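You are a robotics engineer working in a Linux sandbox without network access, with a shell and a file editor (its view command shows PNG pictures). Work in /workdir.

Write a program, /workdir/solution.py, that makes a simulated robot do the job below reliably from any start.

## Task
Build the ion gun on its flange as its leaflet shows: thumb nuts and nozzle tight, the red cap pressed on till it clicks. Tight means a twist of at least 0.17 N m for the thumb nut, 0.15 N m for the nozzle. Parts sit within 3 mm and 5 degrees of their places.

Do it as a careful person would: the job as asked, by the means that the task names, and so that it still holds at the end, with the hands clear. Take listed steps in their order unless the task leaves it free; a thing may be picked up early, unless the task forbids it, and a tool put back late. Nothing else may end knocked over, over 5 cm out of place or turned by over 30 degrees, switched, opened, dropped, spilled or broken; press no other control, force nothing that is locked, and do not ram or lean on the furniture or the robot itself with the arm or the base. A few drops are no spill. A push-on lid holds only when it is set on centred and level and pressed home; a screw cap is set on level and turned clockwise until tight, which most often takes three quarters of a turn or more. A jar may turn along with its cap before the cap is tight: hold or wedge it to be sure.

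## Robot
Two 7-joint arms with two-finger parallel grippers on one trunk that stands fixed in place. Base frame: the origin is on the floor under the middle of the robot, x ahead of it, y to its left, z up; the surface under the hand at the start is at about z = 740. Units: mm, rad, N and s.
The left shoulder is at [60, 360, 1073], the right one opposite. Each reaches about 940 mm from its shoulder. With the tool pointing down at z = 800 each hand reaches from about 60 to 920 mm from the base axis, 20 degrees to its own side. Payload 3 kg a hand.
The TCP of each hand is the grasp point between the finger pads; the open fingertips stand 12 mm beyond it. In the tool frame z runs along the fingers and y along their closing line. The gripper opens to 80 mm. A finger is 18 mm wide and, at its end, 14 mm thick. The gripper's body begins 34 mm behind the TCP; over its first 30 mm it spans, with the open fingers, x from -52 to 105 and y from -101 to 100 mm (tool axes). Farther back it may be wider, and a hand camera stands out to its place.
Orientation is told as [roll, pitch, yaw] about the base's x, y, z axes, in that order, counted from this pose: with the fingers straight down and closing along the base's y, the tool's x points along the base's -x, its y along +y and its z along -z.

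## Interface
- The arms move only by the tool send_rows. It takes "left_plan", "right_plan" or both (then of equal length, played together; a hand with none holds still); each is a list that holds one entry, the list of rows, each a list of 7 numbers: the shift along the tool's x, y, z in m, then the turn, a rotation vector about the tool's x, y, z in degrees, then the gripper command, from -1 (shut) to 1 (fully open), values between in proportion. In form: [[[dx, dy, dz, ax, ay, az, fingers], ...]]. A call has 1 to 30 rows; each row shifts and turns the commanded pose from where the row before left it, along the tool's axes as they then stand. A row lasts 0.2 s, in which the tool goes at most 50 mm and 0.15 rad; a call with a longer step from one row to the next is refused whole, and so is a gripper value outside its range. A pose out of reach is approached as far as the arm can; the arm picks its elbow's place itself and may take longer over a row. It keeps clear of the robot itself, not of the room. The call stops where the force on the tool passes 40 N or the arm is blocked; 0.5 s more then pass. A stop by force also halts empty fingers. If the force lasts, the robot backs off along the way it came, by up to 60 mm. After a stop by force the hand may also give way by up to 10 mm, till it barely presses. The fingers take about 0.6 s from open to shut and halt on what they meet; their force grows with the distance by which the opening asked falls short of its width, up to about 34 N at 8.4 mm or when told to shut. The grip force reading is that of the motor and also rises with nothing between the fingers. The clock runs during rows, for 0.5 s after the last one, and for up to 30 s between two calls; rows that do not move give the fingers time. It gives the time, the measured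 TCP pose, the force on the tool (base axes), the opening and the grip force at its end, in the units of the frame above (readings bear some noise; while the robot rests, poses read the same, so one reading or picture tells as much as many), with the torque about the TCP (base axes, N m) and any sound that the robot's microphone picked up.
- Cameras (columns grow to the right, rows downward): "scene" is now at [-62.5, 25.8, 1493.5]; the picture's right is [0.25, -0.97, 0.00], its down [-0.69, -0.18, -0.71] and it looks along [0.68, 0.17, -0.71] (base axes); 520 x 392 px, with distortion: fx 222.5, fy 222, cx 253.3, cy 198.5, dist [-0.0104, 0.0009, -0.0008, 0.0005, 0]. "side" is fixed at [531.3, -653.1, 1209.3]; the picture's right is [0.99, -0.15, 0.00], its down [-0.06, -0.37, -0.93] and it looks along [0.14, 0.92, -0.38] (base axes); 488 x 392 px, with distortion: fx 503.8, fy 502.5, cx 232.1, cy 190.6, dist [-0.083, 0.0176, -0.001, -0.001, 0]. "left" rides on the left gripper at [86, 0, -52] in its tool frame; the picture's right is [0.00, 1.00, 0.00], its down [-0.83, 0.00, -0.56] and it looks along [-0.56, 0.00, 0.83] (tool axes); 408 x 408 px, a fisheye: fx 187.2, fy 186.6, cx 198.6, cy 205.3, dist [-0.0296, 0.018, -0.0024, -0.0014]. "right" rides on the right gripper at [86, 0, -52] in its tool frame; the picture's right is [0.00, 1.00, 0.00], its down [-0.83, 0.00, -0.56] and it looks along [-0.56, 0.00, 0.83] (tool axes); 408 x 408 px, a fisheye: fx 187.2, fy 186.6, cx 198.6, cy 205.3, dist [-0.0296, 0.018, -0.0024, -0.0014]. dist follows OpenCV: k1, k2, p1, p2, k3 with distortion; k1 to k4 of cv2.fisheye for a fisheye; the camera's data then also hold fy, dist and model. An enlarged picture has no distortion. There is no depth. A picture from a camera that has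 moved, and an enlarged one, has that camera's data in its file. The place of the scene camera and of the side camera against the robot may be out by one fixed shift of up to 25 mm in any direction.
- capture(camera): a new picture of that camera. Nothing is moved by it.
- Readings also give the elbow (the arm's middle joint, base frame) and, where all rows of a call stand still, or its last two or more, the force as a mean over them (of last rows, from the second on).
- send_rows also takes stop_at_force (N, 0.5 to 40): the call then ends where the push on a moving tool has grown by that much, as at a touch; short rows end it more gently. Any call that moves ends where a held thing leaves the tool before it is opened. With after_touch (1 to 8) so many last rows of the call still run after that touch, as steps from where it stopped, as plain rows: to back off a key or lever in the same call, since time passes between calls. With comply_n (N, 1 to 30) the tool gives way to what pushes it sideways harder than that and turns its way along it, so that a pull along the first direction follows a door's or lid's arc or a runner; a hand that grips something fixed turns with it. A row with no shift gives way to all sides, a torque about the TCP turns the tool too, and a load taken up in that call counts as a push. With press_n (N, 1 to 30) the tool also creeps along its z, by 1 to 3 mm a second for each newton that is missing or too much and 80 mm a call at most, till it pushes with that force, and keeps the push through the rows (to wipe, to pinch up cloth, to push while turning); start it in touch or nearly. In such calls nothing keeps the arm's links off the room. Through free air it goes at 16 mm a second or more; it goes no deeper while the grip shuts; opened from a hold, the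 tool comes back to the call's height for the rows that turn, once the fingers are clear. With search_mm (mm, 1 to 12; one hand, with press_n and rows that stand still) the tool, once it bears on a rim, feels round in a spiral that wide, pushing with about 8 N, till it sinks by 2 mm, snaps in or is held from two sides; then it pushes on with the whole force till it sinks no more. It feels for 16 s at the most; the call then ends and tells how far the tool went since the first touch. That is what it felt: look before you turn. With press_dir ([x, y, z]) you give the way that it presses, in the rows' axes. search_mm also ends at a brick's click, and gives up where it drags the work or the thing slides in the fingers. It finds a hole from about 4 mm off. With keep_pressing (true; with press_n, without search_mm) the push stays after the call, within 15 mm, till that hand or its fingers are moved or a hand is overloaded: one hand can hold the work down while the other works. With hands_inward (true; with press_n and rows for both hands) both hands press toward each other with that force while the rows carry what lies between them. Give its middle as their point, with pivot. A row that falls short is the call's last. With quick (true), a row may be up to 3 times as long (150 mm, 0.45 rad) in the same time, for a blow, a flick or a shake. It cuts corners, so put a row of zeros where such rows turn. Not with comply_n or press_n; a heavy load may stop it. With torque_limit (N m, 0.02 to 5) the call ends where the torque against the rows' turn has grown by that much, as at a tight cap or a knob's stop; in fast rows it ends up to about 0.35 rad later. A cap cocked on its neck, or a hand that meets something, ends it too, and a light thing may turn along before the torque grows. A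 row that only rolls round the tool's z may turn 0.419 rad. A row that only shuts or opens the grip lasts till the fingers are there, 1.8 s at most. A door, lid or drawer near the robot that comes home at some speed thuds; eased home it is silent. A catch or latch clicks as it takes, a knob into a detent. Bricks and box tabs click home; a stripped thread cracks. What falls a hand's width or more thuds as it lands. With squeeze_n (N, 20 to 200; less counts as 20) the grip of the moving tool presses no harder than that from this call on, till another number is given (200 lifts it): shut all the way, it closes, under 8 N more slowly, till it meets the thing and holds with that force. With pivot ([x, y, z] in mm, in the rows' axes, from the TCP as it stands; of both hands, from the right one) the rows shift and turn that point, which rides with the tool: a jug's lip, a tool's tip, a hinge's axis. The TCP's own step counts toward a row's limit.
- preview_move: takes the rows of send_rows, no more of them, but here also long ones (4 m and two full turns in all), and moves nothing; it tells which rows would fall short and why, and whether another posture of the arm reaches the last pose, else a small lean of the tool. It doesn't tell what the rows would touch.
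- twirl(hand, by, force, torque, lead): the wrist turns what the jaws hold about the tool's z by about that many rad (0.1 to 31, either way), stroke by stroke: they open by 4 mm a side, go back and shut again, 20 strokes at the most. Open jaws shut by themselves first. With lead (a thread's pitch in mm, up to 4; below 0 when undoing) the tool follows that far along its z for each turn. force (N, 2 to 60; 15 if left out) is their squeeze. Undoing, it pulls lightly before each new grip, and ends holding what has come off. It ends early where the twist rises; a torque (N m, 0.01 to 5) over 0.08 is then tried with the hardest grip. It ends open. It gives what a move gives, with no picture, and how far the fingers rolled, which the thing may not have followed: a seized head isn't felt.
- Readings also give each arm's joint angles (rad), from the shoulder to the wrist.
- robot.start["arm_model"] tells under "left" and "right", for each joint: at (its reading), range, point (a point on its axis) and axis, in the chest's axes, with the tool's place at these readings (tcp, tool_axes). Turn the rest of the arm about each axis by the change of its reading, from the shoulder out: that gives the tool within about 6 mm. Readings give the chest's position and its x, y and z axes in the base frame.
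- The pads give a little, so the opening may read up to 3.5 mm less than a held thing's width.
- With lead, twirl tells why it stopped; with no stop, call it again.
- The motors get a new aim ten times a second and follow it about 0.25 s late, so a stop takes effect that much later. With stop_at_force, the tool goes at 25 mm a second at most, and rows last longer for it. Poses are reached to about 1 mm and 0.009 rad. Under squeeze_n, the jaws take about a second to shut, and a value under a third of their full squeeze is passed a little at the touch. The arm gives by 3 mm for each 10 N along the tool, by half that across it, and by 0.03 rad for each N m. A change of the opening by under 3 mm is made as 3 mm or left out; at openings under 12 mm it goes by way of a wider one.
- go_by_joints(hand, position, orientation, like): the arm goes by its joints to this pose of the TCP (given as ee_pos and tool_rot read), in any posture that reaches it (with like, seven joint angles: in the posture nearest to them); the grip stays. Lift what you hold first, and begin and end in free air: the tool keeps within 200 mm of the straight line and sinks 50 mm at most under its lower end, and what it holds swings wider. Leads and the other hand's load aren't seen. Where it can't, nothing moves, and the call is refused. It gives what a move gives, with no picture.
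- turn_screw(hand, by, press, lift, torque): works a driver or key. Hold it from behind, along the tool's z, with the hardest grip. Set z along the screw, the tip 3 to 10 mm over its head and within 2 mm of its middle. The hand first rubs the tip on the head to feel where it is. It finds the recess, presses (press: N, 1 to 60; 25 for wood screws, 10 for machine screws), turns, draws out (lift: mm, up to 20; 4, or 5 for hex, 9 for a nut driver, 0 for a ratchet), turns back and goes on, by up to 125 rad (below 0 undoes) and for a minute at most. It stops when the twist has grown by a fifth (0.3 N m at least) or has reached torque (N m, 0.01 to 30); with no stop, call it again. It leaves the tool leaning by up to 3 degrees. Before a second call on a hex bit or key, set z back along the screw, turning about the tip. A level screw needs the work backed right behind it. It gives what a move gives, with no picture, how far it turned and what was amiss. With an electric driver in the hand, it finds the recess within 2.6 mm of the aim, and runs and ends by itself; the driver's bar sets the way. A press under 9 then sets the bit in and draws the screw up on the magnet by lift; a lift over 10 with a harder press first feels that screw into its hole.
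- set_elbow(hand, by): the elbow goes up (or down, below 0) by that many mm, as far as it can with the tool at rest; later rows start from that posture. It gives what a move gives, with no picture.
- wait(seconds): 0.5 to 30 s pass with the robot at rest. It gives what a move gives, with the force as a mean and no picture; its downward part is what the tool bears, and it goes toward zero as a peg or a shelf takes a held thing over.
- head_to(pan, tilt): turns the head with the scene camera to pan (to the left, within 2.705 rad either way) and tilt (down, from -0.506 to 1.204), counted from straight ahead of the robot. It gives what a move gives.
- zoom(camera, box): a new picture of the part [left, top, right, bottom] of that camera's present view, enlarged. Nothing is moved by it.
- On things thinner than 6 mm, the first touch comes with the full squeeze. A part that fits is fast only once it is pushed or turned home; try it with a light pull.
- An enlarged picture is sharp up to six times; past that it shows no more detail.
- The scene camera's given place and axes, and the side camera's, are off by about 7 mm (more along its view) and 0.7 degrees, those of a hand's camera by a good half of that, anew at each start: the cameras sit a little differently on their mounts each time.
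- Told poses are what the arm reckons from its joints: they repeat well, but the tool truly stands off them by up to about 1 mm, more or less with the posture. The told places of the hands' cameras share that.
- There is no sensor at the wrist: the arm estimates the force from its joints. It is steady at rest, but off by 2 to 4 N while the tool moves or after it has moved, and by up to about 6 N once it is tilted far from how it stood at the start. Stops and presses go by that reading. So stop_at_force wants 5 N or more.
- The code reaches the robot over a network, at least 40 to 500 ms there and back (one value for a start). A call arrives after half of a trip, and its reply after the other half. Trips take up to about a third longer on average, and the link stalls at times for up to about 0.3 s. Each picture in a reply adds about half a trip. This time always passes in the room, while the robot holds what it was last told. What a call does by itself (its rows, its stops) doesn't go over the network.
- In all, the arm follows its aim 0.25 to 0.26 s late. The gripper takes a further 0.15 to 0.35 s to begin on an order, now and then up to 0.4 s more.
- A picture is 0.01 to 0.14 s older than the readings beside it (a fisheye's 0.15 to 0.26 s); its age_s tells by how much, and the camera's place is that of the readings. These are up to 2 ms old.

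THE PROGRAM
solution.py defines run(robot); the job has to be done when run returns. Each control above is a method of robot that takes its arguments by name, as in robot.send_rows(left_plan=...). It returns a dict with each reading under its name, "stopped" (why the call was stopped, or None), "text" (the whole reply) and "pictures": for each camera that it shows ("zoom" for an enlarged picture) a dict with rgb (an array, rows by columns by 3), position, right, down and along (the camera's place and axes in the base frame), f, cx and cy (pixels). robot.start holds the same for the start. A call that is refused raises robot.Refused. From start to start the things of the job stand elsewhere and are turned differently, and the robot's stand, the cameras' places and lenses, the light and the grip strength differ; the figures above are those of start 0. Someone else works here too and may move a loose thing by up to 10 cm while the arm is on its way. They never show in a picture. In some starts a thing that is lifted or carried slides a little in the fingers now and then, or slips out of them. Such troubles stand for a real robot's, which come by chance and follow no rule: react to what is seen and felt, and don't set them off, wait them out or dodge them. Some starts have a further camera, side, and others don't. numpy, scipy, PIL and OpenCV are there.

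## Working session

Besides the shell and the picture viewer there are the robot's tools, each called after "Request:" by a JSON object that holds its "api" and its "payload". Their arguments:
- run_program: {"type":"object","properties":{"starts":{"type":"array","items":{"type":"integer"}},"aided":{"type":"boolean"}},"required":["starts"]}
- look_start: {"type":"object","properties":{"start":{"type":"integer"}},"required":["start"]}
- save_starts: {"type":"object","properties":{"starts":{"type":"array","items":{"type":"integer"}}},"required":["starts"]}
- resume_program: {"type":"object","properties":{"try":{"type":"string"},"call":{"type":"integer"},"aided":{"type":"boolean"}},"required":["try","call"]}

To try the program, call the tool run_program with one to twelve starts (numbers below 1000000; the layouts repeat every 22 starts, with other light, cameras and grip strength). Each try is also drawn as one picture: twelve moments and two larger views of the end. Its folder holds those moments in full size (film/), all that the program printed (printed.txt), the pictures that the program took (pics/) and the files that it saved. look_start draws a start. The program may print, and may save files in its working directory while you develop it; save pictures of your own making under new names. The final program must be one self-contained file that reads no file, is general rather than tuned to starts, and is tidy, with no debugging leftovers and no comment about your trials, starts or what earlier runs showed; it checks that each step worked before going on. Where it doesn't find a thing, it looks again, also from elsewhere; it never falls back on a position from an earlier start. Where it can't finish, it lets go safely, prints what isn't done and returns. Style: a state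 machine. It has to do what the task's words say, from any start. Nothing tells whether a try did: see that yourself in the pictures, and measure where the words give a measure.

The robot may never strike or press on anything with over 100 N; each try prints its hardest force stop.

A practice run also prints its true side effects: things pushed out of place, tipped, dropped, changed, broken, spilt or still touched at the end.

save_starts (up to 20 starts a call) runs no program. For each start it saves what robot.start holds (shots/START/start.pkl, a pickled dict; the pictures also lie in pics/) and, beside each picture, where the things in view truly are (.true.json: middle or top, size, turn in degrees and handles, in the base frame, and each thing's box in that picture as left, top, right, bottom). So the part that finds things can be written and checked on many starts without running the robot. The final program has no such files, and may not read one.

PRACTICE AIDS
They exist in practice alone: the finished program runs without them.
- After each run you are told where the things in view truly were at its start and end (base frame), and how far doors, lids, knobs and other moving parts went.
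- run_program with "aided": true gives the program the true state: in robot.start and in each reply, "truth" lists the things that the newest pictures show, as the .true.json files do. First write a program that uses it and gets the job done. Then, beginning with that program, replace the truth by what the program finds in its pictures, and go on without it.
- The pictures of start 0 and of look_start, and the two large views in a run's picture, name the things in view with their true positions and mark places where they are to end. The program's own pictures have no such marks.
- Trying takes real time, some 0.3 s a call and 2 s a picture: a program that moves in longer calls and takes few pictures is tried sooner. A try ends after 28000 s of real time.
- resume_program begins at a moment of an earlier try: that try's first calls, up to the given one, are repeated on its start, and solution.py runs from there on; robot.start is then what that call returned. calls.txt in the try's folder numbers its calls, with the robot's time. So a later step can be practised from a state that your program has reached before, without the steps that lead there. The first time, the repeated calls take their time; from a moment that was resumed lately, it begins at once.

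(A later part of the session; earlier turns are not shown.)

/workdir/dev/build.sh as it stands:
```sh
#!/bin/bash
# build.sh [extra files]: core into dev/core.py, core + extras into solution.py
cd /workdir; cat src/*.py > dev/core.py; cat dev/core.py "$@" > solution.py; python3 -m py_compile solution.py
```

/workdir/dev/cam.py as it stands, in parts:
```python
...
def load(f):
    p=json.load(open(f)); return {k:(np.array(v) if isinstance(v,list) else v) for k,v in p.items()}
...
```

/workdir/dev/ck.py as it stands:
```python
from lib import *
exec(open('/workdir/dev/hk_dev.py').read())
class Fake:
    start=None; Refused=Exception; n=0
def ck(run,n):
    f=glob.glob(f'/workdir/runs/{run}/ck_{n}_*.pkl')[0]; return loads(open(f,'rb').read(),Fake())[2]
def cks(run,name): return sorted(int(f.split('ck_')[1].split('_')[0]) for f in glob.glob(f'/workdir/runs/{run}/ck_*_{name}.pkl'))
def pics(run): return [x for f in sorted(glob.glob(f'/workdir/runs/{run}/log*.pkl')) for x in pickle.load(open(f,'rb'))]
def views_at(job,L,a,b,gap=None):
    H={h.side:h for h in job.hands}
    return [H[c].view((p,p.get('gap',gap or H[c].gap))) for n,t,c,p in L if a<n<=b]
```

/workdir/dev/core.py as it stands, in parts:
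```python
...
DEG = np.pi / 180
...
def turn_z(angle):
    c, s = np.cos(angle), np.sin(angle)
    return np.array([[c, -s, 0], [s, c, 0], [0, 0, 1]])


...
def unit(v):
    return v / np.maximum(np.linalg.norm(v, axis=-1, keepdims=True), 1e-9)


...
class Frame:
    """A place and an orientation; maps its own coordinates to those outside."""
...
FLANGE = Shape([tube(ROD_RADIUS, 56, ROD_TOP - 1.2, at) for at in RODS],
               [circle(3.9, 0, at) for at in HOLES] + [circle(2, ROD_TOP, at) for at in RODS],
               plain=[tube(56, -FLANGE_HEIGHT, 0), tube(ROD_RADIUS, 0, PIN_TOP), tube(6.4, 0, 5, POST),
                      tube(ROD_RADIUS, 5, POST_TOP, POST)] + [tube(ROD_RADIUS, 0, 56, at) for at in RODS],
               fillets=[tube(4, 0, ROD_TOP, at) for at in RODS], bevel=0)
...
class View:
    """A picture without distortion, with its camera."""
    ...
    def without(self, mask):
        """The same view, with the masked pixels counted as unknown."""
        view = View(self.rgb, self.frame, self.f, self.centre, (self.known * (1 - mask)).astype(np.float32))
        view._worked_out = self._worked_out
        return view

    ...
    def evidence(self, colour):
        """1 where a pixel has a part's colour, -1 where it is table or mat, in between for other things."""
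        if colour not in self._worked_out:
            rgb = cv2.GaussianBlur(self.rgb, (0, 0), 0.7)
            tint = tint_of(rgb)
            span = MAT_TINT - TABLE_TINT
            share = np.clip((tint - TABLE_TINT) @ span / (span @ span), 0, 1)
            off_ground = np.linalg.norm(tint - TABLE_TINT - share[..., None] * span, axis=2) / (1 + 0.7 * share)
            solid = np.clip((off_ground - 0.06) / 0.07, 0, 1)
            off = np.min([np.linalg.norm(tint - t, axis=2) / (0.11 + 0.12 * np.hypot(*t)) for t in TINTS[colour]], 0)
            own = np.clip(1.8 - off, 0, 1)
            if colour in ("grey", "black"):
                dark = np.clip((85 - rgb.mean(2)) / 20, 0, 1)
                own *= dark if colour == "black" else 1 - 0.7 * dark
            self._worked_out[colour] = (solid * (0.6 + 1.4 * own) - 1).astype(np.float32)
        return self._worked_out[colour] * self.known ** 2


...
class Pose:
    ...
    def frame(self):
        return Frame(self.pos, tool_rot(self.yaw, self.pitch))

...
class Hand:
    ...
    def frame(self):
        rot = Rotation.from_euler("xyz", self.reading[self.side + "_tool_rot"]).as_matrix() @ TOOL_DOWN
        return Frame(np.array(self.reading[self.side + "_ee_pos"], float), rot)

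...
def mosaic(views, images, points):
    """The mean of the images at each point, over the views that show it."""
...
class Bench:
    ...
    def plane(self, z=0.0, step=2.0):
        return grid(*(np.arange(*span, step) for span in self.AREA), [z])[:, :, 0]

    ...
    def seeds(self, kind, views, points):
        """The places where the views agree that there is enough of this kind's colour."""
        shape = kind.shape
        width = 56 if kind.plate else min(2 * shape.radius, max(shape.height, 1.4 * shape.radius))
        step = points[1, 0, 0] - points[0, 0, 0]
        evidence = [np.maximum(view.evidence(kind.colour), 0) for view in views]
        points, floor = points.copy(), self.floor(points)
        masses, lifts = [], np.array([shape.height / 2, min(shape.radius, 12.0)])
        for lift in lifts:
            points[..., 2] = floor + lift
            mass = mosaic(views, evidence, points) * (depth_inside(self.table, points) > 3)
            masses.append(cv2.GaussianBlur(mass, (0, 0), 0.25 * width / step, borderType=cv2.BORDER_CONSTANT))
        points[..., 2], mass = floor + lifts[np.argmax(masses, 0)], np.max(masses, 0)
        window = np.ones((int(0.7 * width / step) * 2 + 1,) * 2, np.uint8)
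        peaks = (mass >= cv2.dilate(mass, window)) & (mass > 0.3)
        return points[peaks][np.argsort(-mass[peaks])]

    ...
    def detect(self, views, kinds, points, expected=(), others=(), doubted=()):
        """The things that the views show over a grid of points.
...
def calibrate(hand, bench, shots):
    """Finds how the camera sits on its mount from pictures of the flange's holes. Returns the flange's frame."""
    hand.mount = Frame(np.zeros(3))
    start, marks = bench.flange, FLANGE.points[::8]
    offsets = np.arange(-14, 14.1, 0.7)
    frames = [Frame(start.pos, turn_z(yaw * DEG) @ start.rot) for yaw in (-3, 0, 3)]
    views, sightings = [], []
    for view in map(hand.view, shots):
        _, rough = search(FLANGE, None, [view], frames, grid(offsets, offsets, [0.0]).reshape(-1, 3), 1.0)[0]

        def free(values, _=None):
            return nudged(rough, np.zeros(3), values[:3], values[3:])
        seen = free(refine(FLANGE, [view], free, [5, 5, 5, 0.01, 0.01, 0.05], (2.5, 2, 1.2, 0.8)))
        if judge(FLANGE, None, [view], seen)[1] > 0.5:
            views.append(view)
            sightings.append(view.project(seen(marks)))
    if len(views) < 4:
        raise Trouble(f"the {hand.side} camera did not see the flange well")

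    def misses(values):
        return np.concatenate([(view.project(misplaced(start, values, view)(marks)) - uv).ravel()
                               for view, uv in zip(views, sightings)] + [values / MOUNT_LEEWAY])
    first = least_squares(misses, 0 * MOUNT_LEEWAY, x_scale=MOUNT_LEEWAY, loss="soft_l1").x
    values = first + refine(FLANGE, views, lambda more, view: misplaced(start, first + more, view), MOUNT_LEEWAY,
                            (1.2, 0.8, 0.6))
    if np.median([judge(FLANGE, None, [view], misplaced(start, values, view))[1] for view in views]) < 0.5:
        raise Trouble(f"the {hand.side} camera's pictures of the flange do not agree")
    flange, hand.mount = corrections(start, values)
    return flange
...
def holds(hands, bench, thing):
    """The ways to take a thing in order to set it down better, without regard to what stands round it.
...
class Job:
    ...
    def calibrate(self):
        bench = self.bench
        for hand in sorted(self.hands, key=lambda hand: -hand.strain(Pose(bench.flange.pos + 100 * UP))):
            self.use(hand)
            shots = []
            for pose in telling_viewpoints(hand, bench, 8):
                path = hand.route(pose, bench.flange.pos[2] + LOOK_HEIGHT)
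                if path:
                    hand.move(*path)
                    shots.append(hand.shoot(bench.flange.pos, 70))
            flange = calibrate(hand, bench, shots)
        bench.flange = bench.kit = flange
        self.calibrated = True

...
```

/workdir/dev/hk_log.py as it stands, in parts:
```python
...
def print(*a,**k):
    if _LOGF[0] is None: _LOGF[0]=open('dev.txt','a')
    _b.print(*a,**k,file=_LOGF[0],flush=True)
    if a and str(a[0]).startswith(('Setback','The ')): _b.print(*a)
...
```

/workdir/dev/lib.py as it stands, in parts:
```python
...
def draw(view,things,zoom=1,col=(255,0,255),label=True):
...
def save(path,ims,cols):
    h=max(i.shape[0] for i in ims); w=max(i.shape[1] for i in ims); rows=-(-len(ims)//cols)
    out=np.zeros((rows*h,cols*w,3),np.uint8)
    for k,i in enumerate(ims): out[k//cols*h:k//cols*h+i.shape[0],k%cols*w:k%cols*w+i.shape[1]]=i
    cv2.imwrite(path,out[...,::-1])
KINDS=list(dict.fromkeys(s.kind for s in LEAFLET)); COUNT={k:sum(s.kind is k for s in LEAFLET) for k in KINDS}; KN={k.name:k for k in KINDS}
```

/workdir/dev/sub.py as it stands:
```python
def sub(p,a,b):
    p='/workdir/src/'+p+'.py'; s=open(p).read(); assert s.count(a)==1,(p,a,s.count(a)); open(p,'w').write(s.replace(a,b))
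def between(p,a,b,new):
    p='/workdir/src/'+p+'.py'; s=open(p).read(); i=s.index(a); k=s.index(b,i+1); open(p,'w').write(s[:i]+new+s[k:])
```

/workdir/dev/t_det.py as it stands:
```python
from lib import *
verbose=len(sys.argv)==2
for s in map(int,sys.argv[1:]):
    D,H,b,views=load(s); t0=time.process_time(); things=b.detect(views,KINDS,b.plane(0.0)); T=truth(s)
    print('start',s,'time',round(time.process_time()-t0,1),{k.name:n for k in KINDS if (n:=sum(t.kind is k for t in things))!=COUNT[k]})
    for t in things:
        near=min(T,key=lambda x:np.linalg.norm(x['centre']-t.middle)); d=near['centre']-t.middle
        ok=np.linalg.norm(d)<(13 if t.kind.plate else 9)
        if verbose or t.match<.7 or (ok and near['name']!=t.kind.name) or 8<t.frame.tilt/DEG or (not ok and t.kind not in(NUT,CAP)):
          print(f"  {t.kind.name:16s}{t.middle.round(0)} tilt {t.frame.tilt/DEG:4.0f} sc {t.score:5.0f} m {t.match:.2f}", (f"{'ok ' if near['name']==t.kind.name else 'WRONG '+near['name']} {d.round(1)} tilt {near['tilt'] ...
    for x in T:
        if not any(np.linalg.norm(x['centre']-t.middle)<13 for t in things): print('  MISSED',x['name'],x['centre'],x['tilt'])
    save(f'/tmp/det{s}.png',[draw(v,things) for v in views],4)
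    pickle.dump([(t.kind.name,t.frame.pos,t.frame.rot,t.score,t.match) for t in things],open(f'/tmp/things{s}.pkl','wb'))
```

Request:
{"api": "run_program", "payload": {"starts": [4,5,6,7,8,9,10,11,12,13,14,15]}}

```text
start 4: the program ran to its end; ended at 1160 s after 1115 calls; force stops 0; side effects: none; picture: runs/022_start4/film.png
truly, at the start (base frame, mm): ring magnet middle [709.0, 217.0, 757.0], turned 12.0 degrees; cathode middle [562.0, 117.0, 745.0], turned 16.0 degrees; long spacer middle [649.0, -63.0, 764.0], turned -33.0 degrees; long spacer middle [708.0, 172.0, 764.0], turned 102.0 degrees; long spacer middle [793.0, -42.0, 764.0], turned -92.0 degrees; anode plate middle [631.0, 384.0, 758.0], turned 112.0 degrees; medium spacer middle [559.0, -22.0, 748.0], turned -21.0 degrees; medium spacer middle [583.0, 216.0, 760.0], turned 109.0 degrees; medium spacer middle [806.0, -114.0, 760.0], turned -113.0 degrees; extractor plate middle [792.0, 308.0, 758.0], turned -92.0 degrees; short spacer middle [850.0, -243.0, 746.0], turned 173.0 degrees; short spacer middle [855.0, -206.0, 746.0], turned 124.0 degrees; short spacer middle [618.0, -239.0, 758.0], turned -137.0 degrees; front plate middle [784.0, 189.0, 758.0], turned -92.0 degrees; aperture insert middle [609.0, -25.0, 759.0], turned 38.0 degrees; thumb nut middle [850.0, -135.0, 750.0], turned -30.0 degrees
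truly, at the end (base frame, mm): ring magnet middle [709.0, 217.0, 757.0], turned 12.0 degrees; cathode middle [562.0, 117.0, 745.0], turned 16.0 degrees; long spacer middle [649.0, -63.0, 764.0], turned -33.0 degrees; long spacer middle [708.0, 172.0, 764.0], turned 102.0 degrees; long spacer middle [793.0, -42.0, 764.0], turned -92.0 degrees; anode plate middle [631.0, 384.0, 758.0], turned 112.0 degrees; medium spacer middle [559.0, -22.0, 748.0], turned -21.0 degrees; medium spacer middle [583.0, 216.0, 760.0], turned 109.0 degrees; medium spacer middle [806.0, -114.0, 760.0], turned -113.0 degrees; extractor plate middle [792.0, 308.0, 758.0], turned -92.0 degrees; short spacer middle [850.0, -243.0, 746.0], turned 173.0 degrees; short spacer middle [855.0, -206.0, 746.0], turned 124.0 degrees; short spacer middle [618.0, -239.0, 758.0], turned -137.0 degrees; front plate middle [784.0, 189.0, 758.0], turned -92.0 degrees; aperture insert middle [609.0, -25.0, 759.0], turned 38.0 degrees; thumb nut middle [850.0, -135.0, 750.0], turned -30.0 degrees
Setback: the left camera did not see the flange well
Setback: the left camera did not see the flange well
Setback: the left camera did not see the flange well
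Setback: the left camera did not see the flange well
Setback: the left camera did not see the flange well
Setback: the left camera did not see the flange well
Setback: the left camera did not see the flange well
Setback: the left camera did not see the flange well
Setback: the left camera did not see the flange well
Setback: the left camera did not see the flange well
Setback: the left camera did not see the flange well
left 20

start 5: the program ran to its end; ended at 1817 s after 901 calls; force stops 0; side effects: none; picture: runs/022_start5/film.png
truly, at the start (base frame, mm): ring magnet middle [590.0, 130.0, 757.0], turned 139.0 degrees; cathode middle [555.0, 421.0, 757.0], turned 170.0 degrees; long spacer middle [664.0, 23.0, 764.0], turned -105.0 degrees; long spacer middle [647.0, 249.0, 764.0], turned -87.0 degrees; long spacer middle [804.0, 34.0, 764.0], turned -84.0 degrees; anode plate middle [625.0, 335.0, 759.0], turned 5.0 degrees; medium spacer middle [608.0, 46.0, 760.0], turned -16.0 degrees; medium spacer middle [606.0, 245.0, 760.0], turned -104.0 degrees; medium spacer middle [786.0, -11.0, 760.0], turned -3.0 degrees; extractor plate middle [757.0, 381.0, 758.0], turned -84.0 degrees; short spacer middle [715.0, -69.0, 758.0], turned 172.0 degrees; short spacer middle [603.0, -84.0, 758.0], turned 106.0 degrees; short spacer middle [780.0, -68.0, 758.0], turned 0.0 degrees; front plate middle [765.0, 261.0, 758.0], turned -84.0 degrees; aperture insert middle [589.0, 174.0, 759.0], turned 172.0 degrees; thumb nut middle [605.0, -141.0, 762.0], turned -33.0 degrees
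truly, at the end (base frame, mm): ring magnet middle [709.0, 129.0, 775.0], turned 128.0 degrees; cathode middle [709.0, 129.0, 785.0], turned -126.0 degrees; long spacer middle [693.0, 95.0, 782.0], turned -96.0 degrees; long spacer middle [687.0, 161.0, 782.0], turned -83.0 degrees; long spacer middle [747.0, 132.0, 782.0], turned -85.0 degrees; anode plate middle [703.0, 137.0, 801.0], turned 35.0 degrees; medium spacer middle [692.0, 95.0, 804.0], turned -12.0 degrees; medium spacer middle [687.0, 161.0, 804.0], turned -100.0 degrees; medium spacer middle [747.0, 133.0, 804.0], turned 15.0 degrees; extractor plate middle [719.0, 130.0, 818.0], turned -85.0 degrees; short spacer middle [693.0, 95.0, 821.0], turned -165.0 degrees; short spacer middle [687.0, 160.0, 821.0], turned 155.0 degrees; short spacer middle [747.0, 132.0, 821.0], turned -61.0 degrees; front plate middle [718.0, 129.0, 834.0], turned -86.0 degrees; aperture insert middle [589.0, 174.0, 759.0], turned 172.0 degrees; thumb nut middle [746.0, 132.0, 840.0], turned -81.0 degrees
Setback: the long spacer is no longer where it was
Setback: found no way to take the thumb nut
Setback: found no way to take the thumb nut
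Setback: found no way to take the thumb nut
Setback: found no way to take the thumb nut
Setback: found no way to take the thumb nut
Setback: found no way to take the thumb nut
Setback: found no way to take the thumb nut
Setback: found no way to take the thumb nut
Setback: found no way to take the thumb nut
Setback: found no way to take the thumb nut
Setback: found no way to take the thumb nut
left 4

start 6: the simulator could not run this start; take another

start 7: the program ran to its end; ended at 1767 s after 1089 calls; force stops 0; side effects: none; picture: runs/022_start7/film.png
truly, at the start (base frame, mm): ring magnet middle [554.0, 44.0, 754.0], turned 107.0 degrees; cathode middle [647.0, 331.0, 757.0], turned 62.0 degrees; long spacer middle [543.0, -27.0, 746.0], turned 98.0 degrees; long spacer middle [687.0, 270.0, 764.0], turned 131.0 degrees; long spacer middle [782.0, -55.0, 764.0], turned -176.0 degrees; anode plate middle [541.0, 412.0, 756.0], turned 45.0 degrees; medium spacer middle [597.0, 70.0, 760.0], turned 164.0 degrees; medium spacer middle [577.0, 233.0, 760.0], turned 135.0 degrees; medium spacer middle [867.0, -70.0, 748.0], turned -20.0 degrees; extractor plate middle [757.0, 358.0, 758.0], turned -88.0 degrees; short spacer middle [593.0, -201.0, 758.0], turned -115.0 degrees; short spacer middle [679.0, -163.0, 758.0], turned -153.0 degrees; short spacer middle [851.0, -213.0, 746.0], turned -16.0 degrees; front plate middle [757.0, 238.0, 758.0], turned -88.0 degrees; aperture insert middle [539.0, 149.0, 747.0], turned -71.0 degrees; thumb nut middle [783.0, -219.0, 750.0], turned 135.0 degrees
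truly, at the end (base frame, mm): ring magnet middle [691.0, 110.0, 775.0], turned 158.0 degrees; cathode middle [692.0, 110.0, 785.0], turned 63.0 degrees; long spacer middle [672.0, 77.0, 782.0], turned 122.0 degrees; long spacer middle [729.0, 111.0, 782.0], turned 142.0 degrees; long spacer middle [672.0, 143.0, 782.0], turned -176.0 degrees; anode plate middle [686.0, 118.0, 801.0], turned 30.0 degrees; medium spacer middle [672.0, 143.0, 804.0], turned 150.0 degrees; medium spacer middle [730.0, 111.0, 804.0], turned 121.0 degrees; medium spacer middle [673.0, 77.0, 804.0], turned 72.0 degrees; extractor plate middle [701.0, 111.0, 818.0], turned -89.0 degrees; short spacer middle [672.0, 77.0, 821.0], turned -100.0 degrees; short spacer middle [729.0, 110.0, 821.0], turned -131.0 degrees; short spacer middle [672.0, 143.0, 821.0], turned -47.0 degrees; front plate middle [701.0, 110.0, 834.0], turned -89.0 degrees; aperture insert middle [692.0, 109.0, 842.0], turned -131.0 degrees; thumb nut middle [673.0, 77.0, 840.0], turned 96.0 degrees
Setback: the long spacer is no longer where it was
The ion gun is built.
left 0

start 8: the simulator could not run this start; take another

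start 9: the simulator could not run this start; take another

start 10: the program ran to its end; ended at 1427 s after 878 calls; force stops 0; side effects: none; picture: runs/022_start10/film.png
truly, at the start (base frame, mm): ring magnet middle [700.0, 88.0, 757.0], turned -176.0 degrees; cathode middle [575.0, 23.0, 757.0], turned -169.0 degrees; long spacer middle [652.0, 129.0, 764.0], turned 21.0 degrees; long spacer middle [602.0, -143.0, 764.0], turned -109.0 degrees; long spacer middle [798.0, -196.0, 764.0], turned -22.0 degrees; anode plate middle [606.0, 255.0, 759.0], turned 165.0 degrees; medium spacer middle [604.0, 104.0, 760.0], turned 134.0 degrees; medium spacer middle [638.0, -179.0, 760.0], turned -14.0 degrees; medium spacer middle [839.0, -233.0, 748.0], turned -4.0 degrees; extractor plate middle [798.0, 205.0, 758.0], turned -96.0 degrees; short spacer middle [718.0, -310.0, 758.0], turned 7.0 degrees; short spacer middle [735.0, -211.0, 758.0], turned 109.0 degrees; short spacer middle [602.0, -243.0, 758.0], turned -80.0 degrees; front plate middle [780.0, 86.0, 758.0], turned -96.0 degrees; aperture insert middle [546.0, 183.0, 747.0], turned -157.0 degrees; thumb nut middle [577.0, -358.0, 750.0], turned -138.0 degrees
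truly, at the end (base frame, mm): ring magnet middle [699.0, -31.0, 775.0], turned -168.0 degrees; cathode middle [699.0, -31.0, 785.0], turned -177.0 degrees; long spacer middle [684.0, 4.0, 782.0], turned 17.0 degrees; long spacer middle [736.0, -36.0, 782.0], turned -129.0 degrees; long spacer middle [676.0, -61.0, 782.0], turned -22.0 degrees; anode plate middle [694.0, -39.0, 801.0], turned 143.0 degrees; medium spacer middle [685.0, 4.0, 804.0], turned -173.0 degrees; medium spacer middle [736.0, -35.0, 804.0], turned -6.0 degrees; medium spacer middle [676.0, -61.0, 804.0], turned 20.0 degrees; extractor plate middle [708.0, -32.0, 818.0], turned -97.0 degrees; short spacer middle [737.0, -36.0, 821.0], turned 30.0 degrees; short spacer middle [684.0, 4.0, 821.0], turned 106.0 degrees; short spacer middle [676.0, -61.0, 821.0], turned -86.0 degrees; front plate middle [708.0, -32.0, 834.0], turned -97.0 degrees; aperture insert middle [699.0, -31.0, 842.0], turned -144.0 degrees; thumb nut middle [684.0, 4.0, 840.0], turned 170.0 degrees
The ion gun is built.
left 0

start 11: the program ran to its end; ended at 2075 s after 1078 calls; force stops 0; side effects: none; picture: runs/022_start11/film.png
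truly, at the start (base frame, mm): ring magnet middle [596.0, 122.0, 757.0], turned -2.0 degrees; cathode middle [731.0, 318.0, 757.0], turned 47.0 degrees; long spacer middle [597.0, -23.0, 764.0], turned -73.0 degrees; long spacer middle [677.0, 264.0, 764.0], turned 95.0 degrees; long spacer middle [852.0, -58.0, 752.0], turned 35.0 degrees; anode plate middle [626.0, 382.0, 759.0], turned 151.0 degrees; medium spacer middle [557.0, -196.0, 748.0], turned 116.0 degrees; medium spacer middle [652.0, 35.0, 760.0], turned -57.0 degrees; medium spacer middle [793.0, -46.0, 760.0], turned -93.0 degrees; extractor plate middle [803.0, 352.0, 758.0], turned -93.0 degrees; short spacer middle [779.0, -216.0, 746.0], turned 177.0 degrees; short spacer middle [657.0, -72.0, 758.0], turned 173.0 degrees; short spacer middle [644.0, -226.0, 746.0], turned 111.0 degrees; front plate middle [792.0, 233.0, 758.0], turned -93.0 degrees; aperture insert middle [572.0, 236.0, 747.0], turned -101.0 degrees; thumb nut middle [828.0, -133.0, 762.0], turned -112.0 degrees
truly, at the end (base frame, mm): ring magnet middle [716.0, 111.0, 775.0], turned -6.0 degrees; cathode middle [716.0, 112.0, 785.0], turned -16.0 degrees; long spacer middle [754.0, 109.0, 782.0], turned -84.0 degrees; long spacer middle [699.0, 146.0, 782.0], turned 113.0 degrees; long spacer middle [695.0, 80.0, 782.0], turned 5.0 degrees; anode plate middle [711.0, 103.0, 801.0], turned 145.0 degrees; medium spacer middle [694.0, 80.0, 804.0], turned 115.0 degrees; medium spacer middle [754.0, 109.0, 804.0], turned -47.0 degrees; medium spacer middle [700.0, 146.0, 804.0], turned -119.0 degrees; extractor plate middle [726.0, 111.0, 818.0], turned -94.0 degrees; short spacer middle [694.0, 81.0, 821.0], turned 175.0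 degrees; short spacer middle [754.0, 109.0, 821.0], turned 170.0 degrees; short spacer middle [699.0, 146.0, 821.0], turned 96.0 degrees; front plate middle [725.0, 111.0, 834.0], turned -94.0 degrees; aperture insert middle [715.0, 111.0, 842.0], turned -165.0 degrees; thumb nut middle [699.0, 146.0, 840.0], turned 155.0 degrees
The ion gun is built.
left 0

start 12: the program ran to its end; ended at 1653 s after 1039 calls; force stops 0; side effects: none; picture: runs/022_start12/film.png
truly, at the start (base frame, mm): ring magnet middle [598.0, 158.0, 753.0], turned 84.0 degrees; cathode middle [743.0, 383.0, 757.0], turned -160.0 degrees; long spacer middle [688.0, 174.0, 764.0], turned 21.0 degrees; long spacer middle [612.0, 202.0, 764.0], turned -37.0 degrees; long spacer middle [875.0, -99.0, 752.0], turned 118.0 degrees; anode plate middle [662.0, 414.0, 758.0], turned -76.0 degrees; medium spacer middle [581.0, 48.0, 748.0], turned 10.0 degrees; medium spacer middle [595.0, -38.0, 760.0], turned 110.0 degrees; medium spacer middle [785.0, -103.0, 760.0], turned 54.0 degrees; extractor plate middle [834.0, 325.0, 758.0], turned -96.0 degrees; short spacer middle [591.0, -91.0, 758.0], turned -172.0 degrees; short spacer middle [685.0, -86.0, 758.0], turned -42.0 degrees; short spacer middle [747.0, -198.0, 758.0], turned -134.0 degrees; front plate middle [817.0, 206.0, 758.0], turned -96.0 degrees; aperture insert middle [761.0, 289.0, 759.0], turned 105.0 degrees; thumb nut middle [816.0, -239.0, 750.0], turned -167.0 degrees
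truly, at the end (base frame, mm): ring magnet middle [734.0, 90.0, 775.0], turned 98.0 degrees; cathode middle [734.0, 90.0, 785.0], turned -167.0 degrees; long spacer middle [772.0, 84.0, 782.0], turned 4.0 degrees; long spacer middle [719.0, 124.0, 782.0], turned -32.0 degrees; long spacer middle [711.0, 60.0, 782.0], turned 88.0 degrees; anode plate middle [744.0, 89.0, 801.0], turned -97.0 degrees; medium spacer middle [711.0, 59.0, 804.0], turned 33.0 degrees; medium spacer middle [719.0, 125.0, 804.0], turned 119.0 degrees; medium spacer middle [772.0, 85.0, 804.0], turned -22.0 degrees; extractor plate middle [743.0, 89.0, 818.0], turned -97.0 degrees; short spacer middle [710.0, 60.0, 821.0], turned -176.0 degrees; short spacer middle [771.0, 85.0, 821.0], turned -48.0 degrees; short spacer middle [719.0, 125.0, 821.0], turned 164.0 degrees; front plate middle [744.0, 89.0, 834.0], turned -97.0 degrees; aperture insert middle [734.0, 90.0, 842.0], turned 99.0 degrees; thumb nut middle [711.0, 59.0, 840.0], turned 165.0 degrees
The ion gun is built.
left 0

start 13: the program ran to its end; ended at 1784 s after 1116 calls; force stops 0; side effects: none; picture: runs/022_start13/film.png
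truly, at the start (base frame, mm): ring magnet middle [772.0, 375.0, 745.0], turned -98.0 degrees; cathode middle [641.0, 373.0, 745.0], turned -142.0 degrees; long spacer middle [620.0, -19.0, 764.0], turned -108.0 degrees; long spacer middle [569.0, -174.0, 752.0], turned 17.0 degrees; long spacer middle [804.0, -58.0, 764.0], turned -92.0 degrees; anode plate middle [663.0, 242.0, 759.0], turned 113.0 degrees; medium spacer middle [608.0, -120.0, 760.0], turned 13.0 degrees; medium spacer middle [768.0, -114.0, 760.0], turned 58.0 degrees; medium spacer middle [802.0, -106.0, 760.0], turned -92.0 degrees; extractor plate middle [804.0, 293.0, 758.0], turned -92.0 degrees; short spacer middle [874.0, -265.0, 746.0], turned -81.0 degrees; short spacer middle [777.0, -161.0, 758.0], turned 121.0 degrees; short spacer middle [827.0, -176.0, 758.0], turned -60.0 degrees; front plate middle [795.0, 173.0, 758.0], turned -92.0 degrees; aperture insert middle [586.0, 310.0, 747.0], turned 17.0 degrees; thumb nut middle [671.0, -208.0, 762.0], turned 123.0 degrees
truly, at the end (base frame, mm): ring magnet middle [722.0, 50.0, 775.0], turned -71.0 degrees; cathode middle [721.0, 50.0, 785.0], turned -116.0 degrees; long spacer middle [760.0, 48.0, 782.0], turned -110.0 degrees; long spacer middle [701.0, 18.0, 782.0], turned 4.0 degrees; long spacer middle [705.0, 83.0, 782.0], turned -78.0 degrees; anode plate middle [717.0, 42.0, 801.0], turned 147.0 degrees; medium spacer middle [701.0, 18.0, 804.0], turned 39.0 degrees; medium spacer middle [759.0, 47.0, 804.0], turned 14.0 degrees; medium spacer middle [705.0, 83.0, 804.0], turned -80.0 degrees; extractor plate middle [732.0, 50.0, 818.0], turned -93.0 degrees; short spacer middle [701.0, 18.0, 821.0], turned -81.0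 degrees; short spacer middle [760.0, 48.0, 821.0], turned 70.0 degrees; short spacer middle [705.0, 83.0, 821.0], turned -51.0 degrees; front plate middle [731.0, 49.0, 834.0], turned -93.0 degrees; aperture insert middle [721.0, 50.0, 842.0], turned -47.0 degrees; thumb nut middle [705.0, 84.0, 840.0], turned 64.0 degrees
Setback: the left hand was stopped: stopped in row 4 (left hand): the held thing left the tool; the commanded pose is now the measured one
The anode plate has slipped out of the fingers.
Setback: the right hand was stopped: stopped in row 4 (right hand): the held thing left the tool; the commanded pose is now the measured one
The nozzle has slipped out of the fingers.
The ion gun is built.
left 0

start 14: the simulator could not run this start; take another

start 15: the program ran to its end; ended at 861 s after 476 calls; force stops 0; side effects: none; picture: runs/022_start15/film.png
truly, at the start (base frame, mm): ring magnet middle [534.0, 398.0, 753.0], turned -132.0 degrees; cathode middle [628.0, -2.0, 757.0], turned -8.0 degrees; long spacer middle [543.0, 214.0, 752.0], turned 131.0 degrees; long spacer middle [545.0, 98.0, 746.0], turned -84.0 degrees; long spacer middle [866.0, -11.0, 752.0], turned 0.0 degrees; anode plate middle [562.0, 306.0, 759.0], turned -153.0 degrees; medium spacer middle [613.0, 162.0, 760.0], turned -103.0 degrees; medium spacer middle [629.0, 35.0, 760.0], turned -10.0 degrees; medium spacer middle [844.0, -48.0, 760.0], turned -4.0 degrees; extractor plate middle [754.0, 375.0, 758.0], turned -84.0 degrees; short spacer middle [863.0, -236.0, 746.0], turned -20.0 degrees; short spacer middle [766.0, -227.0, 746.0], turned -72.0 degrees; short spacer middle [699.0, -262.0, 746.0], turned -125.0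 degrees; front plate middle [761.0, 255.0, 758.0], turned -84.0 degrees; aperture insert middle [646.0, 284.0, 759.0], turned -106.0 degrees; thumb nut middle [630.0, -229.0, 750.0], turned 155.0 degrees
truly, at the end (base frame, mm): ring magnet middle [705.0, 124.0, 775.0], turned 146.0 degrees; cathode middle [704.0, 124.0, 785.0], turned 43.0 degrees; long spacer middle [742.0, 128.0, 782.0], turned 137.0 degrees; long spacer middle [682.0, 155.0, 782.0], turned 62.0 degrees; long spacer middle [895.0, 33.0, 752.0], turned -2.0 degrees; anode plate middle [562.0, 306.0, 759.0], turned -153.0 degrees; medium spacer middle [613.0, 162.0, 760.0], turned -103.0 degrees; medium spacer middle [629.0, 35.0, 760.0], turned -10.0 degrees; medium spacer middle [752.0, -123.0, 760.0], turned 51.0 degrees; extractor plate middle [754.0, 375.0, 758.0], turned -84.0 degrees; short spacer middle [863.0, -236.0, 746.0], turned -20.0 degrees; short spacer middle [766.0, -227.0, 746.0], turned -72.0 degrees; short spacer middle [699.0, -262.0, 746.0], turned -125.0 degrees; front plate middle [761.0, 255.0, 758.0], turned -84.0 degrees; aperture insert middle [646.0, 284.0, 759.0], turned -106.0 degrees; thumb nut middle [630.0, -229.0, 750.0], turned 155.0 degrees
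Setback: the long spacer is no longer where it was
Setback: found no way to take the long spacer
Setback: found no way to take the long spacer
Setback: found no way to take the long spacer
Setback: found no way to take the long spacer
Setback: found no way to take the long spacer
Setback: found no way to take the long spacer
Setback: found no way to take the long spacer
Setback: found no way to take the long spacer
Setback: found no way to take the long spacer
Setback: found no way to take the long spacer
Setback: found no way to take the long spacer
Setback: found no way to take the long spacer
left 16
```

```bash
cd /workdir; ls runs | grep 022; for s in 7 10 11 12 13; do echo == $s; tail -3 runs/022_start$s/dev.txt | head -1; grep -E "FREE|twist|tighten|SOUND|push_home|press" runs/022_start$s/dev.txt | cut -c1-60 | awk '/FREE/{printf "F:"; next} /twist/{printf "%s(%s) ",$3,$4; next} {printf "\n%s ",$0}'; echo; done
```

```text
022_start10
022_start11
022_start12
022_start13
022_start14
022_start15
022_start4
022_start5
022_start6
022_start7
022_start8
022_start9
== 7
Fitted: red cap

[747 t1095 l] tighten cpu 152 wall 2987 foot 66.1 F [-0.7  0 F:False(0.19) F:False(0.0) True(0.05) True(0.08) 
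[810 t1236 r] tighten cpu 155 wall 3575 foot 66.2 F [0.9 0.8 F:False(-0.07) F:False(-0.12) True(-0.12) True(-0.14) 
[872 t1378 r] tighten cpu 158 wall 4170 foot 66.6 F [ 1.4 -1 F:False(-0.01) F:False(0.07) True(-0.05) True(0.0) 
[1016 t1629 l] tighten cpu 169 wall 4993 foot 65.2 F [-1.4   F:False(0.09) F:False(0.17) True(0.21) True(0.02) 
[1069 t1738 l] press cpu 175 wall 5486 foot 7.5 F [-2.7 -1.3 
    SOUND heard snap 
== 10
Fitted: red cap

[551 t773 r] tighten cpu 136 wall 2489 foot 66.1 F [ 0.  -0. F:False(-0.08) F:False(0.12) True(0.18) True(0.0) 
[614 t916 r] tighten cpu 139 wall 3082 foot 65.9 F [-2.2 -1. F:False(0.11) F:False(0.09) True(0.06) True(-0.16) 
[676 t1059 r] tighten cpu 143 wall 3731 foot 66.4 F [-1.8  0 F:False(0.13) F:False(0.17) True(0.0) True(0.04) 
[817 t1312 r] tighten cpu 154 wall 4591 foot 65.1 F [-0.4 -0 F:True(0.2) F:False(0.14) True(0.01) True(0.05) 
[867 t1411 r] press cpu 160 wall 5031 foot 6.3 F [-1.  -0.2  
    SOUND heard snap 
== 11
Fitted: red cap

[705 t1237 l] tighten cpu 156 wall 3240 foot 66.4 F [-0.2 -1 F:False(0.08) F:True(-0.12) True(-0.01) True(-0.29) 
[806 t1462 l] tighten cpu 163 wall 4031 foot 66.0 F [ 1.9 -1 F:False(-0.24) F:False(-0.08) True(-0.14) True(-0.2) 
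[895 t1665 r] tighten cpu 169 wall 4779 foot 66.4 F [-3.9  0 F:True(0.26) F:False(-0.11) True(-0.16) True(-0.2) 
[1018 t1936 l] tighten cpu 178 wall 5726 foot 64.7 F [-0.4 - F:False(-0.02) F:True(0.12) True(-0.06) True(-0.11) 
    SOUND heard snap 
[1071 t2062 r] press cpu 183 wall 6268 foot 5.7 F [-2.1  1.  
== 12
Fitted: red cap

[719 t1005 l] tighten cpu 171 wall 3132 foot 66.0 F [1.1 0.9 F:False(0.17) F:True(0.4) True(0.26) True(-0.04) 
[781 t1146 l] tighten cpu 175 wall 3764 foot 65.3 F [-5.8 -1 F:True(0.32) F:False(0.2) False(0.15) False(0.21) True(0.17) True(0.0) 
[850 t1299 r] tighten cpu 178 wall 4447 foot 66.6 F [-1.6 -0 F:False(0.14) F:False(0.11) True(-0.13) True(-0.04) 
[974 t1524 l] tighten cpu 185 wall 5295 foot 64.3 F [-1.4 -1 F:False(0.24) F:True(0.19) False(0.29) True(0.22) True(0.07) 
[1028 t1637 l] press cpu 189 wall 5859 foot 6.3 F [-0.7 -1.4 
    SOUND heard snap 
== 13
Fitted: red cap

[719 t1018 l] tighten cpu 184 wall 2987 foot 65.6 F [-0.7  0 F:False(0.07) F:False(0.09) False(0.23) True(-0.1) True(-0.05) 
[793 t1174 r] tighten cpu 187 wall 3647 foot 65.2 F [-2.2  2 F:False(-0.09) F:False(0.0) False(0.05) False(-0.11) True(-0.12) True(-0.12) 
[857 t1312 r] tighten cpu 190 wall 4266 foot 65.8 F [-1.3  0 F:False(0.11) F:False(-0.11) True(-0.2) True(-0.32) 
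[1041 t1642 r] tighten cpu 227 wall 5307 foot 64.3 F [-0.9   F:False(-0.19) F:False(-0.09) False(0.13) True(-0.06) True(-0.12) 
[1094 t1753 r] press cpu 233 wall 5815 foot 6.7 F [-2.  -3.2 
    SOUND heard snap 
```

```bash
cd /workdir; for s in 6 8 9 14; do echo == $s; ls runs/022_start$s | wc -l; ls -t runs/022_start$s | head -3; tail -4 runs/022_start$s/dev.txt; done; echo; head -5 runs/022_start4/dev.txt; grep -n -B14 -A6 -m1 "found no way" runs/022_start5/dev.txt;  grep -n -B14 -A6 -m1 "found no way" runs/022_start15/dev.txt
```

```text
== 6
4
dev.txt
pics
printed.txt
[0 t0 l] survey cpu 0 wall 0 
    cal right 8 [-1.88  1.7   2.88] [ 0.14  0.17 -0.28] [710.18  11.2  769.7 ] -4.61
    cal left 8 [-3.33  1.02 -5.69] [0.08 0.18 0.39] [710.84  10.96 769.96] -4.7
== 8
4
dev.txt
pics
printed.txt
[0 t0 l] survey cpu 0 wall 0 
    cal right 8 [ 3.14 -0.98  1.39] [ 0.37 -0.15  0.18] [708.71  50.39 769.98] -4.8
    cal left 8 [-3.07 -1.4  -4.17] [-0.31 -0.23  0.3 ] [708.71  50.62 769.86] -4.67
== 9
4
dev.txt
pics
printed.txt
[0 t0 l] survey cpu 0 wall 0 
    cal right 8 [ 5.76 -0.43  1.74] [ 0.03 -0.02 -0.09] [756.96  64.47 770.25] 0.81
    cal left 8 [ 2.9   0.79 -1.11] [0.08 0.02 0.09] [756.94  64.68 769.88] 0.81
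== 14
4
dev.txt
pics
printed.txt
[0 t0 l] survey cpu 0 wall 0 
    cal right 8 [ 0.2  -0.01 -3.19] [0.42 0.36 0.03] [697.06  68.95 770.1 ] 2.38
    cal left 8 [-3.3  -0.67 -5.64] [-0.11 -0.04  0.17] [697.28  68.98 770.02] 2.23

[0 t0 l] survey cpu 0 wall 0 
    cal right 8 [ 0.31 -3.76  3.14] [-0.55 -0.06 -0.04] [710.56  65.45 769.41] -1.58
Setback: the left camera did not see the flange well
[102 t73 l] recover cpu 5 wall 172 
[103 t75 l] survey cpu 5 wall 175 
303-    twist 0.19 False -0.11 g 31.8 23.7 [688.  160.6 859.4]
304-    FREE TEST
305-    twist 0.19 False -0.18 g 31.5 23.7 [688.3 160.6 859.1]
306-    twist 0.19 False -0.19 g 32.1 23.7 [687.5 160.6 854.2]
307-    STOP stopped in row 2 (left hand): the torque grew by the amount asked; the commanded pose is now the measured one F [ 2.8  0.7 -0.7] w 24.0
308-    twist 0.19 True -0.36 g 30.0 24.0 [687.4 160.7 854.1]
309-    STOP stopped in row 5 (left hand): the torque grew by the amount asked; the commanded pose is now the measured one F [-1.6  1.3 -0.6] w 23.7
310-    twist 0.19 True -0.03 g 28.2 23.7 [687.7 160.7 854.2]
311-[786 t1613 l] verify cpu 179 wall 4888 
312-    rise -0.1957991681296889
313-Fitted: thumb nut
314-[787 t1613 l] inspect cpu 179 wall 4890 
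315-    saw thumb nut [881.2 -52.3 750.4] tilt 64 sc 124 m 0.72
316-[798 t1633 r] decide cpu 182 wall 4920 
317:Setback: found no way to take the thumb nut
318-[798 t1633 r] recover cpu 182 wall 4920 
319-[799 t1638 r] inspect cpu 182 wall 4926 
320-    saw thumb nut [880.8 -52.4 750.8] tilt 63 sc 121 m 0.72
321-[808 t1650 r] decide cpu 184 wall 4947 
322-Setback: found no way to take the thumb nut
323-[808 t1650 r] recover cpu 184 wall 4947 
86-[250 t408 r] inspect cpu 115 wall 1579 
87-    saw long spacer [895.   33.1 752. ] tilt 0 sc 104 m 0.82
88-[261 t432 l] decide cpu 118 wall 1617 
89-[261 t432 l] inspect cpu 119 wall 1618 
90-    saw medium spacer [844.7 -47.3 759. ] tilt 0 sc 101 m 0.96
91-[272 t456 r] decide cpu 120 wall 1654 
92-    plan right medium spacer take y6 p-22 gap 22.4 put [ 754. -125.  769.] y60 p-22 left 0 held [ 5.43  0.   16.45]
93-[273 t456 r] take cpu 122 wall 1661 
94-    confirm [ 1.15 -0.14  0.  ]
95-[280 t474 r] set_down cpu 122 wall 1688 
96-    bare True
97-[288 t490 r] inspect cpu 122 wall 1722 
98-    saw medium spacer [ 752.7 -123.3  759.3] tilt 0 sc 99 m 0.97
99-[297 t501 r] decide cpu 123 wall 1743 
100:Setback: found no way to take the long spacer
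101-[297 t501 r] recover cpu 124 wall 1744 
102-[298 t506 r] inspect cpu 124 wall 1749 
103-    saw long spacer [895.1  32.9 751.8] tilt 0 sc 103 m 0.82
104-[309 t524 l] inspect cpu 126 wall 1782 
105-    saw long spacer [544.6  97.5 746.4] tilt 90 sc 109 m 0.84
106-[318 t542 l] decide cpu 129 wall 1813 
```

```bash
cd /workdir/dev; cat ../runs/022_start6/printed.txt; ls ../runs/022_start6; /usr/bin/time -v python3 t_det.py 6 2>&1 | grep -E "Maximum res|start" ; python3 - <<'E'
import resource
from ck import *
m=lambda t:print(t,resource.getrusage(resource.RUSAGE_SELF).ru_maxrss//1024)
m('import'); D,H,b,views=load(6); m('load'); b.detect(views,KINDS,b.plane(0.0)); m('detect')
E
cat > t_x.py <<'E'
from ck import *
run='022_start4'; job=ck(run,102); L=pics(run); V=views_at(job,L,0,102)[-8:]
b=job.bench; print(b.flange.pos,b.flange.heading/DEG)
save('/tmp/m.png',[draw(v,[(FLANGE,b.flange)]) for v in V],4)
E
python3 t_x.py
```

```text
dev.txt
pics
printed.txt
solution.py
import 91
load 188
detect 347
[706.65  63.39 770.  ] 0.0
```

View /tmp/m.png

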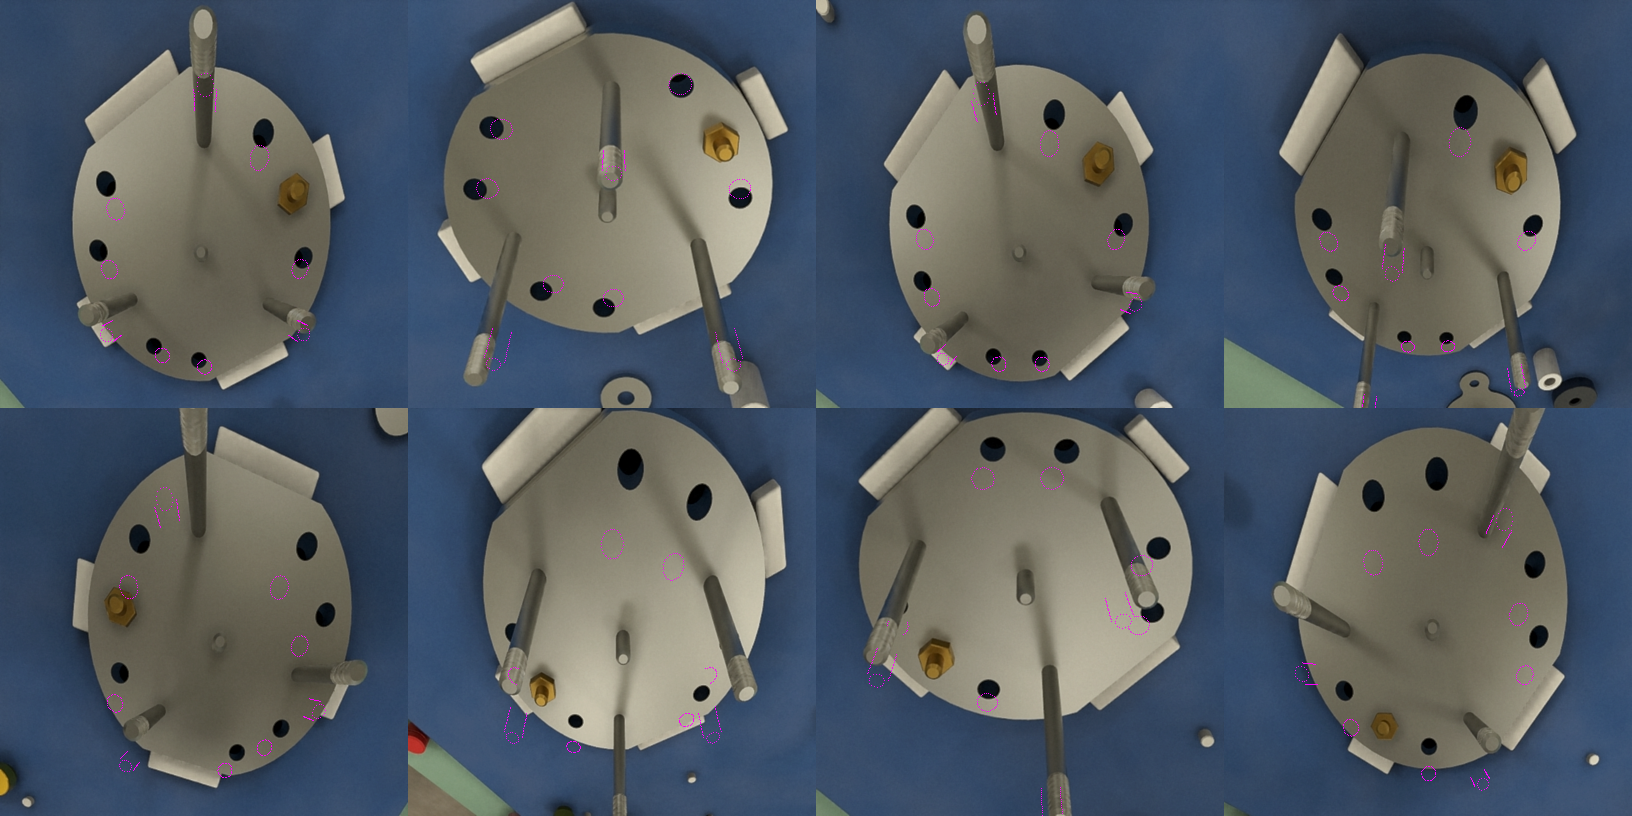

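```bash
cd /workdir/dev; python3 - <<'E'
from sub import *
sub('e_bench','''    offsets = np.arange(-14, 14.1, 0.7)
    frames = [Frame(start.pos, turn_z(yaw * DEG) @ start.rot) for yaw in (-3, 0, 3)]
    views, sightings = [], []
    for view in map(hand.view, shots):
''','''    offsets = np.arange(-21, 21.1, 0.7)
    views, sightings = [], []
    for view in map(hand.view, shots):
        frames = [Frame(start.pos + nearer * unit(view.frame.pos - start.pos), turn_z(yaw * DEG) @ start.rot)
                  for yaw in (-3, 0, 3) for nearer in range(-24, 25, 6)]
''')
sub('g_job','''            flange = calibrate(hand, bench, shots)
        bench.flange = bench.kit = flange
''','''            bench.flange = bench.kit = calibrate(hand, bench, shots)
''')
sub('c_vision','(solid * (0.6 + 1.4 * own) - 1).astype(np.float32)','(solid * (0.6 + 1.4 * own) - 1).astype(np.float16)')
sub('e_bench','evidence = [np.maximum(view.evidence(kind.colour), 0) for view in views]\n        points, floor','points, floor')
sub('e_bench','''            mass = mosaic(views, evidence, points) *''','''            evidence = (np.maximum(view.evidence(kind.colour), 0) for view in views)
            mass = mosaic(views, evidence, points) *''')
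sub('c_vision','''        view = View(self.rgb, self.frame, self.f, self.centre, (self.known''','''        if not mask.any():
            return self
        view = View(self.rgb, self.frame, self.f, self.centre, (self.known''')
E
./build.sh; cat > t_x.py <<'E'
from ck import *
import resource
m=lambda t:print(t,resource.getrusage(resource.RUSAGE_SELF).ru_maxrss//1024)
m('import'); D,H,b,views=load(6); m('load'); print(len(b.detect(views,KINDS,b.plane(0.0)))); m('detect')
run='022_start4'; job=ck(run,102); L=[x for x in pics(run) if x[0]<=102]
h=job.hands[0]; t0=time.time()
f=calibrate(h,job.bench,[(p,p['gap']) for n,t,c,p in L[-8:]]); print(f.pos,f.heading/DEG,h.mount.pos,Rotation.from_matrix(h.mount.rot).as_rotvec(degrees=True),time.time()-t0)
E
python3 t_x.py; grep -h " cal " ../runs/022*/dev.txt | sort -u | cut -c1-60 | awk 'NR%2'
cat > t_y.py <<'E'
from ck import *
run='022_start5'; job=ck(run,798); L=pics(run); V=views_at(job,L,787,798)
b=job.bench; t=job.thing; print(t.middle,t.frame.axis,b.mat,[(x.kind.name,x.middle) for x in b.loose], job.hands[1].shoulder)
ims=[draw(v,b.loose) for v in V]
P=holds(job.hands,b,t); print(len(P))
run='022_start15'; job=ck(run,261); L=pics(run); V=views_at(job,L,250,261)
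b=job.bench; t=job.thing; print(t.middle,t.frame.axis,b.mat, job.hands[1].shoulder)
P=holds(job.hands,b,t); print(len(P))
ims+=[draw(v,b.loose) for v in V]
save('/tmp/m.png',ims,3)
E
python3 t_y.py
```

```text
import 91
load 188
20
detect 284
[711.33  65.73 770.24] -1.594306357882596 [-0.72  3.04 13.27] [-0.28 -0.07 -0.26] 2.980325222015381
    cal left 8 [ 0.33 -0.78 -3.57] [-0.13 -0.48 -0.07] [716.
    cal left 8 [ 0.95 -7.44  7.15] [ 0.09 -0.31 -0.04] [692.
    cal left 8 [ 2.9   0.79 -1.11] [0.08 0.02 0.09] [756.94 
    cal left 8 [-3.07 -1.4  -4.17] [-0.31 -0.23  0.3 ] [708.
    cal left 8 [-3.3  -0.67 -5.64] [-0.11 -0.04  0.17] [697.
    cal left 8 [4.76 0.74 0.24] [-0.49  0.15 -0.17] [704.09 
    cal right 8 [ 0.04 -3.57  3.54] [-0.48  0.   -0.06] [710
    cal right 8 [ 0.1  -3.41  3.22] [-0.46  0.   -0.07] [710
    cal right 8 [ 0.12 -3.81  3.31] [-0.52 -0.05  0.06] [710
    cal right 8 [ 0.2  -0.01 -3.19] [0.42 0.36 0.03] [697.06
    cal right 8 [ 0.26 -3.48  3.3 ] [-0.5  -0.04 -0.03] [710
    cal right 8 [ 0.31 -3.84  3.5 ] [-0.5  -0.08 -0.05] [710
    cal right 8 [ 2.1  -4.76  6.59] [-0.33 -0.31 -0.08] [722
    cal right 8 [ 4.6  -3.69  2.92] [ 0.11 -0.26 -0.15] [704
    cal right 8 [-0.03 -0.95 -0.47] [-0.79 -0.21 -0.49] [709
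    cal right 8 [-0.76  1.44  0.92] [ 0.07  0.51 -0.01] [691
    cal right 8 [-4.28 -3.   -6.95] [0.53 0.31 0.05] [716.45
[881.15 -52.31 750.41] [ 0.51 -0.74  0.44] [[ 606.9  -192.96]
 [ 874.47 -165.26]
 [ 810.63  451.44]
 [ 543.06  423.74]] [('aperture insert', array([590.08, 174.45, 759.84])), ('red cap', array([547.68, 255.7 , 746.6 ])), ('nozzle', array([601.74, -27.33, 765.1 ])), ('thumb nut', array([881.15, -52.31, 750.41]))] [  59.9 -359.9 1073.1]
0
[844.28 -47.39 759.03] [0. 0. 1.] [[ 602.44 -198.38]
 [ 869.99 -170.5 ]
 [ 805.73  446.16]
 [ 538.18  418.28]] [  60.1 -360.  1073. ]
1049
```

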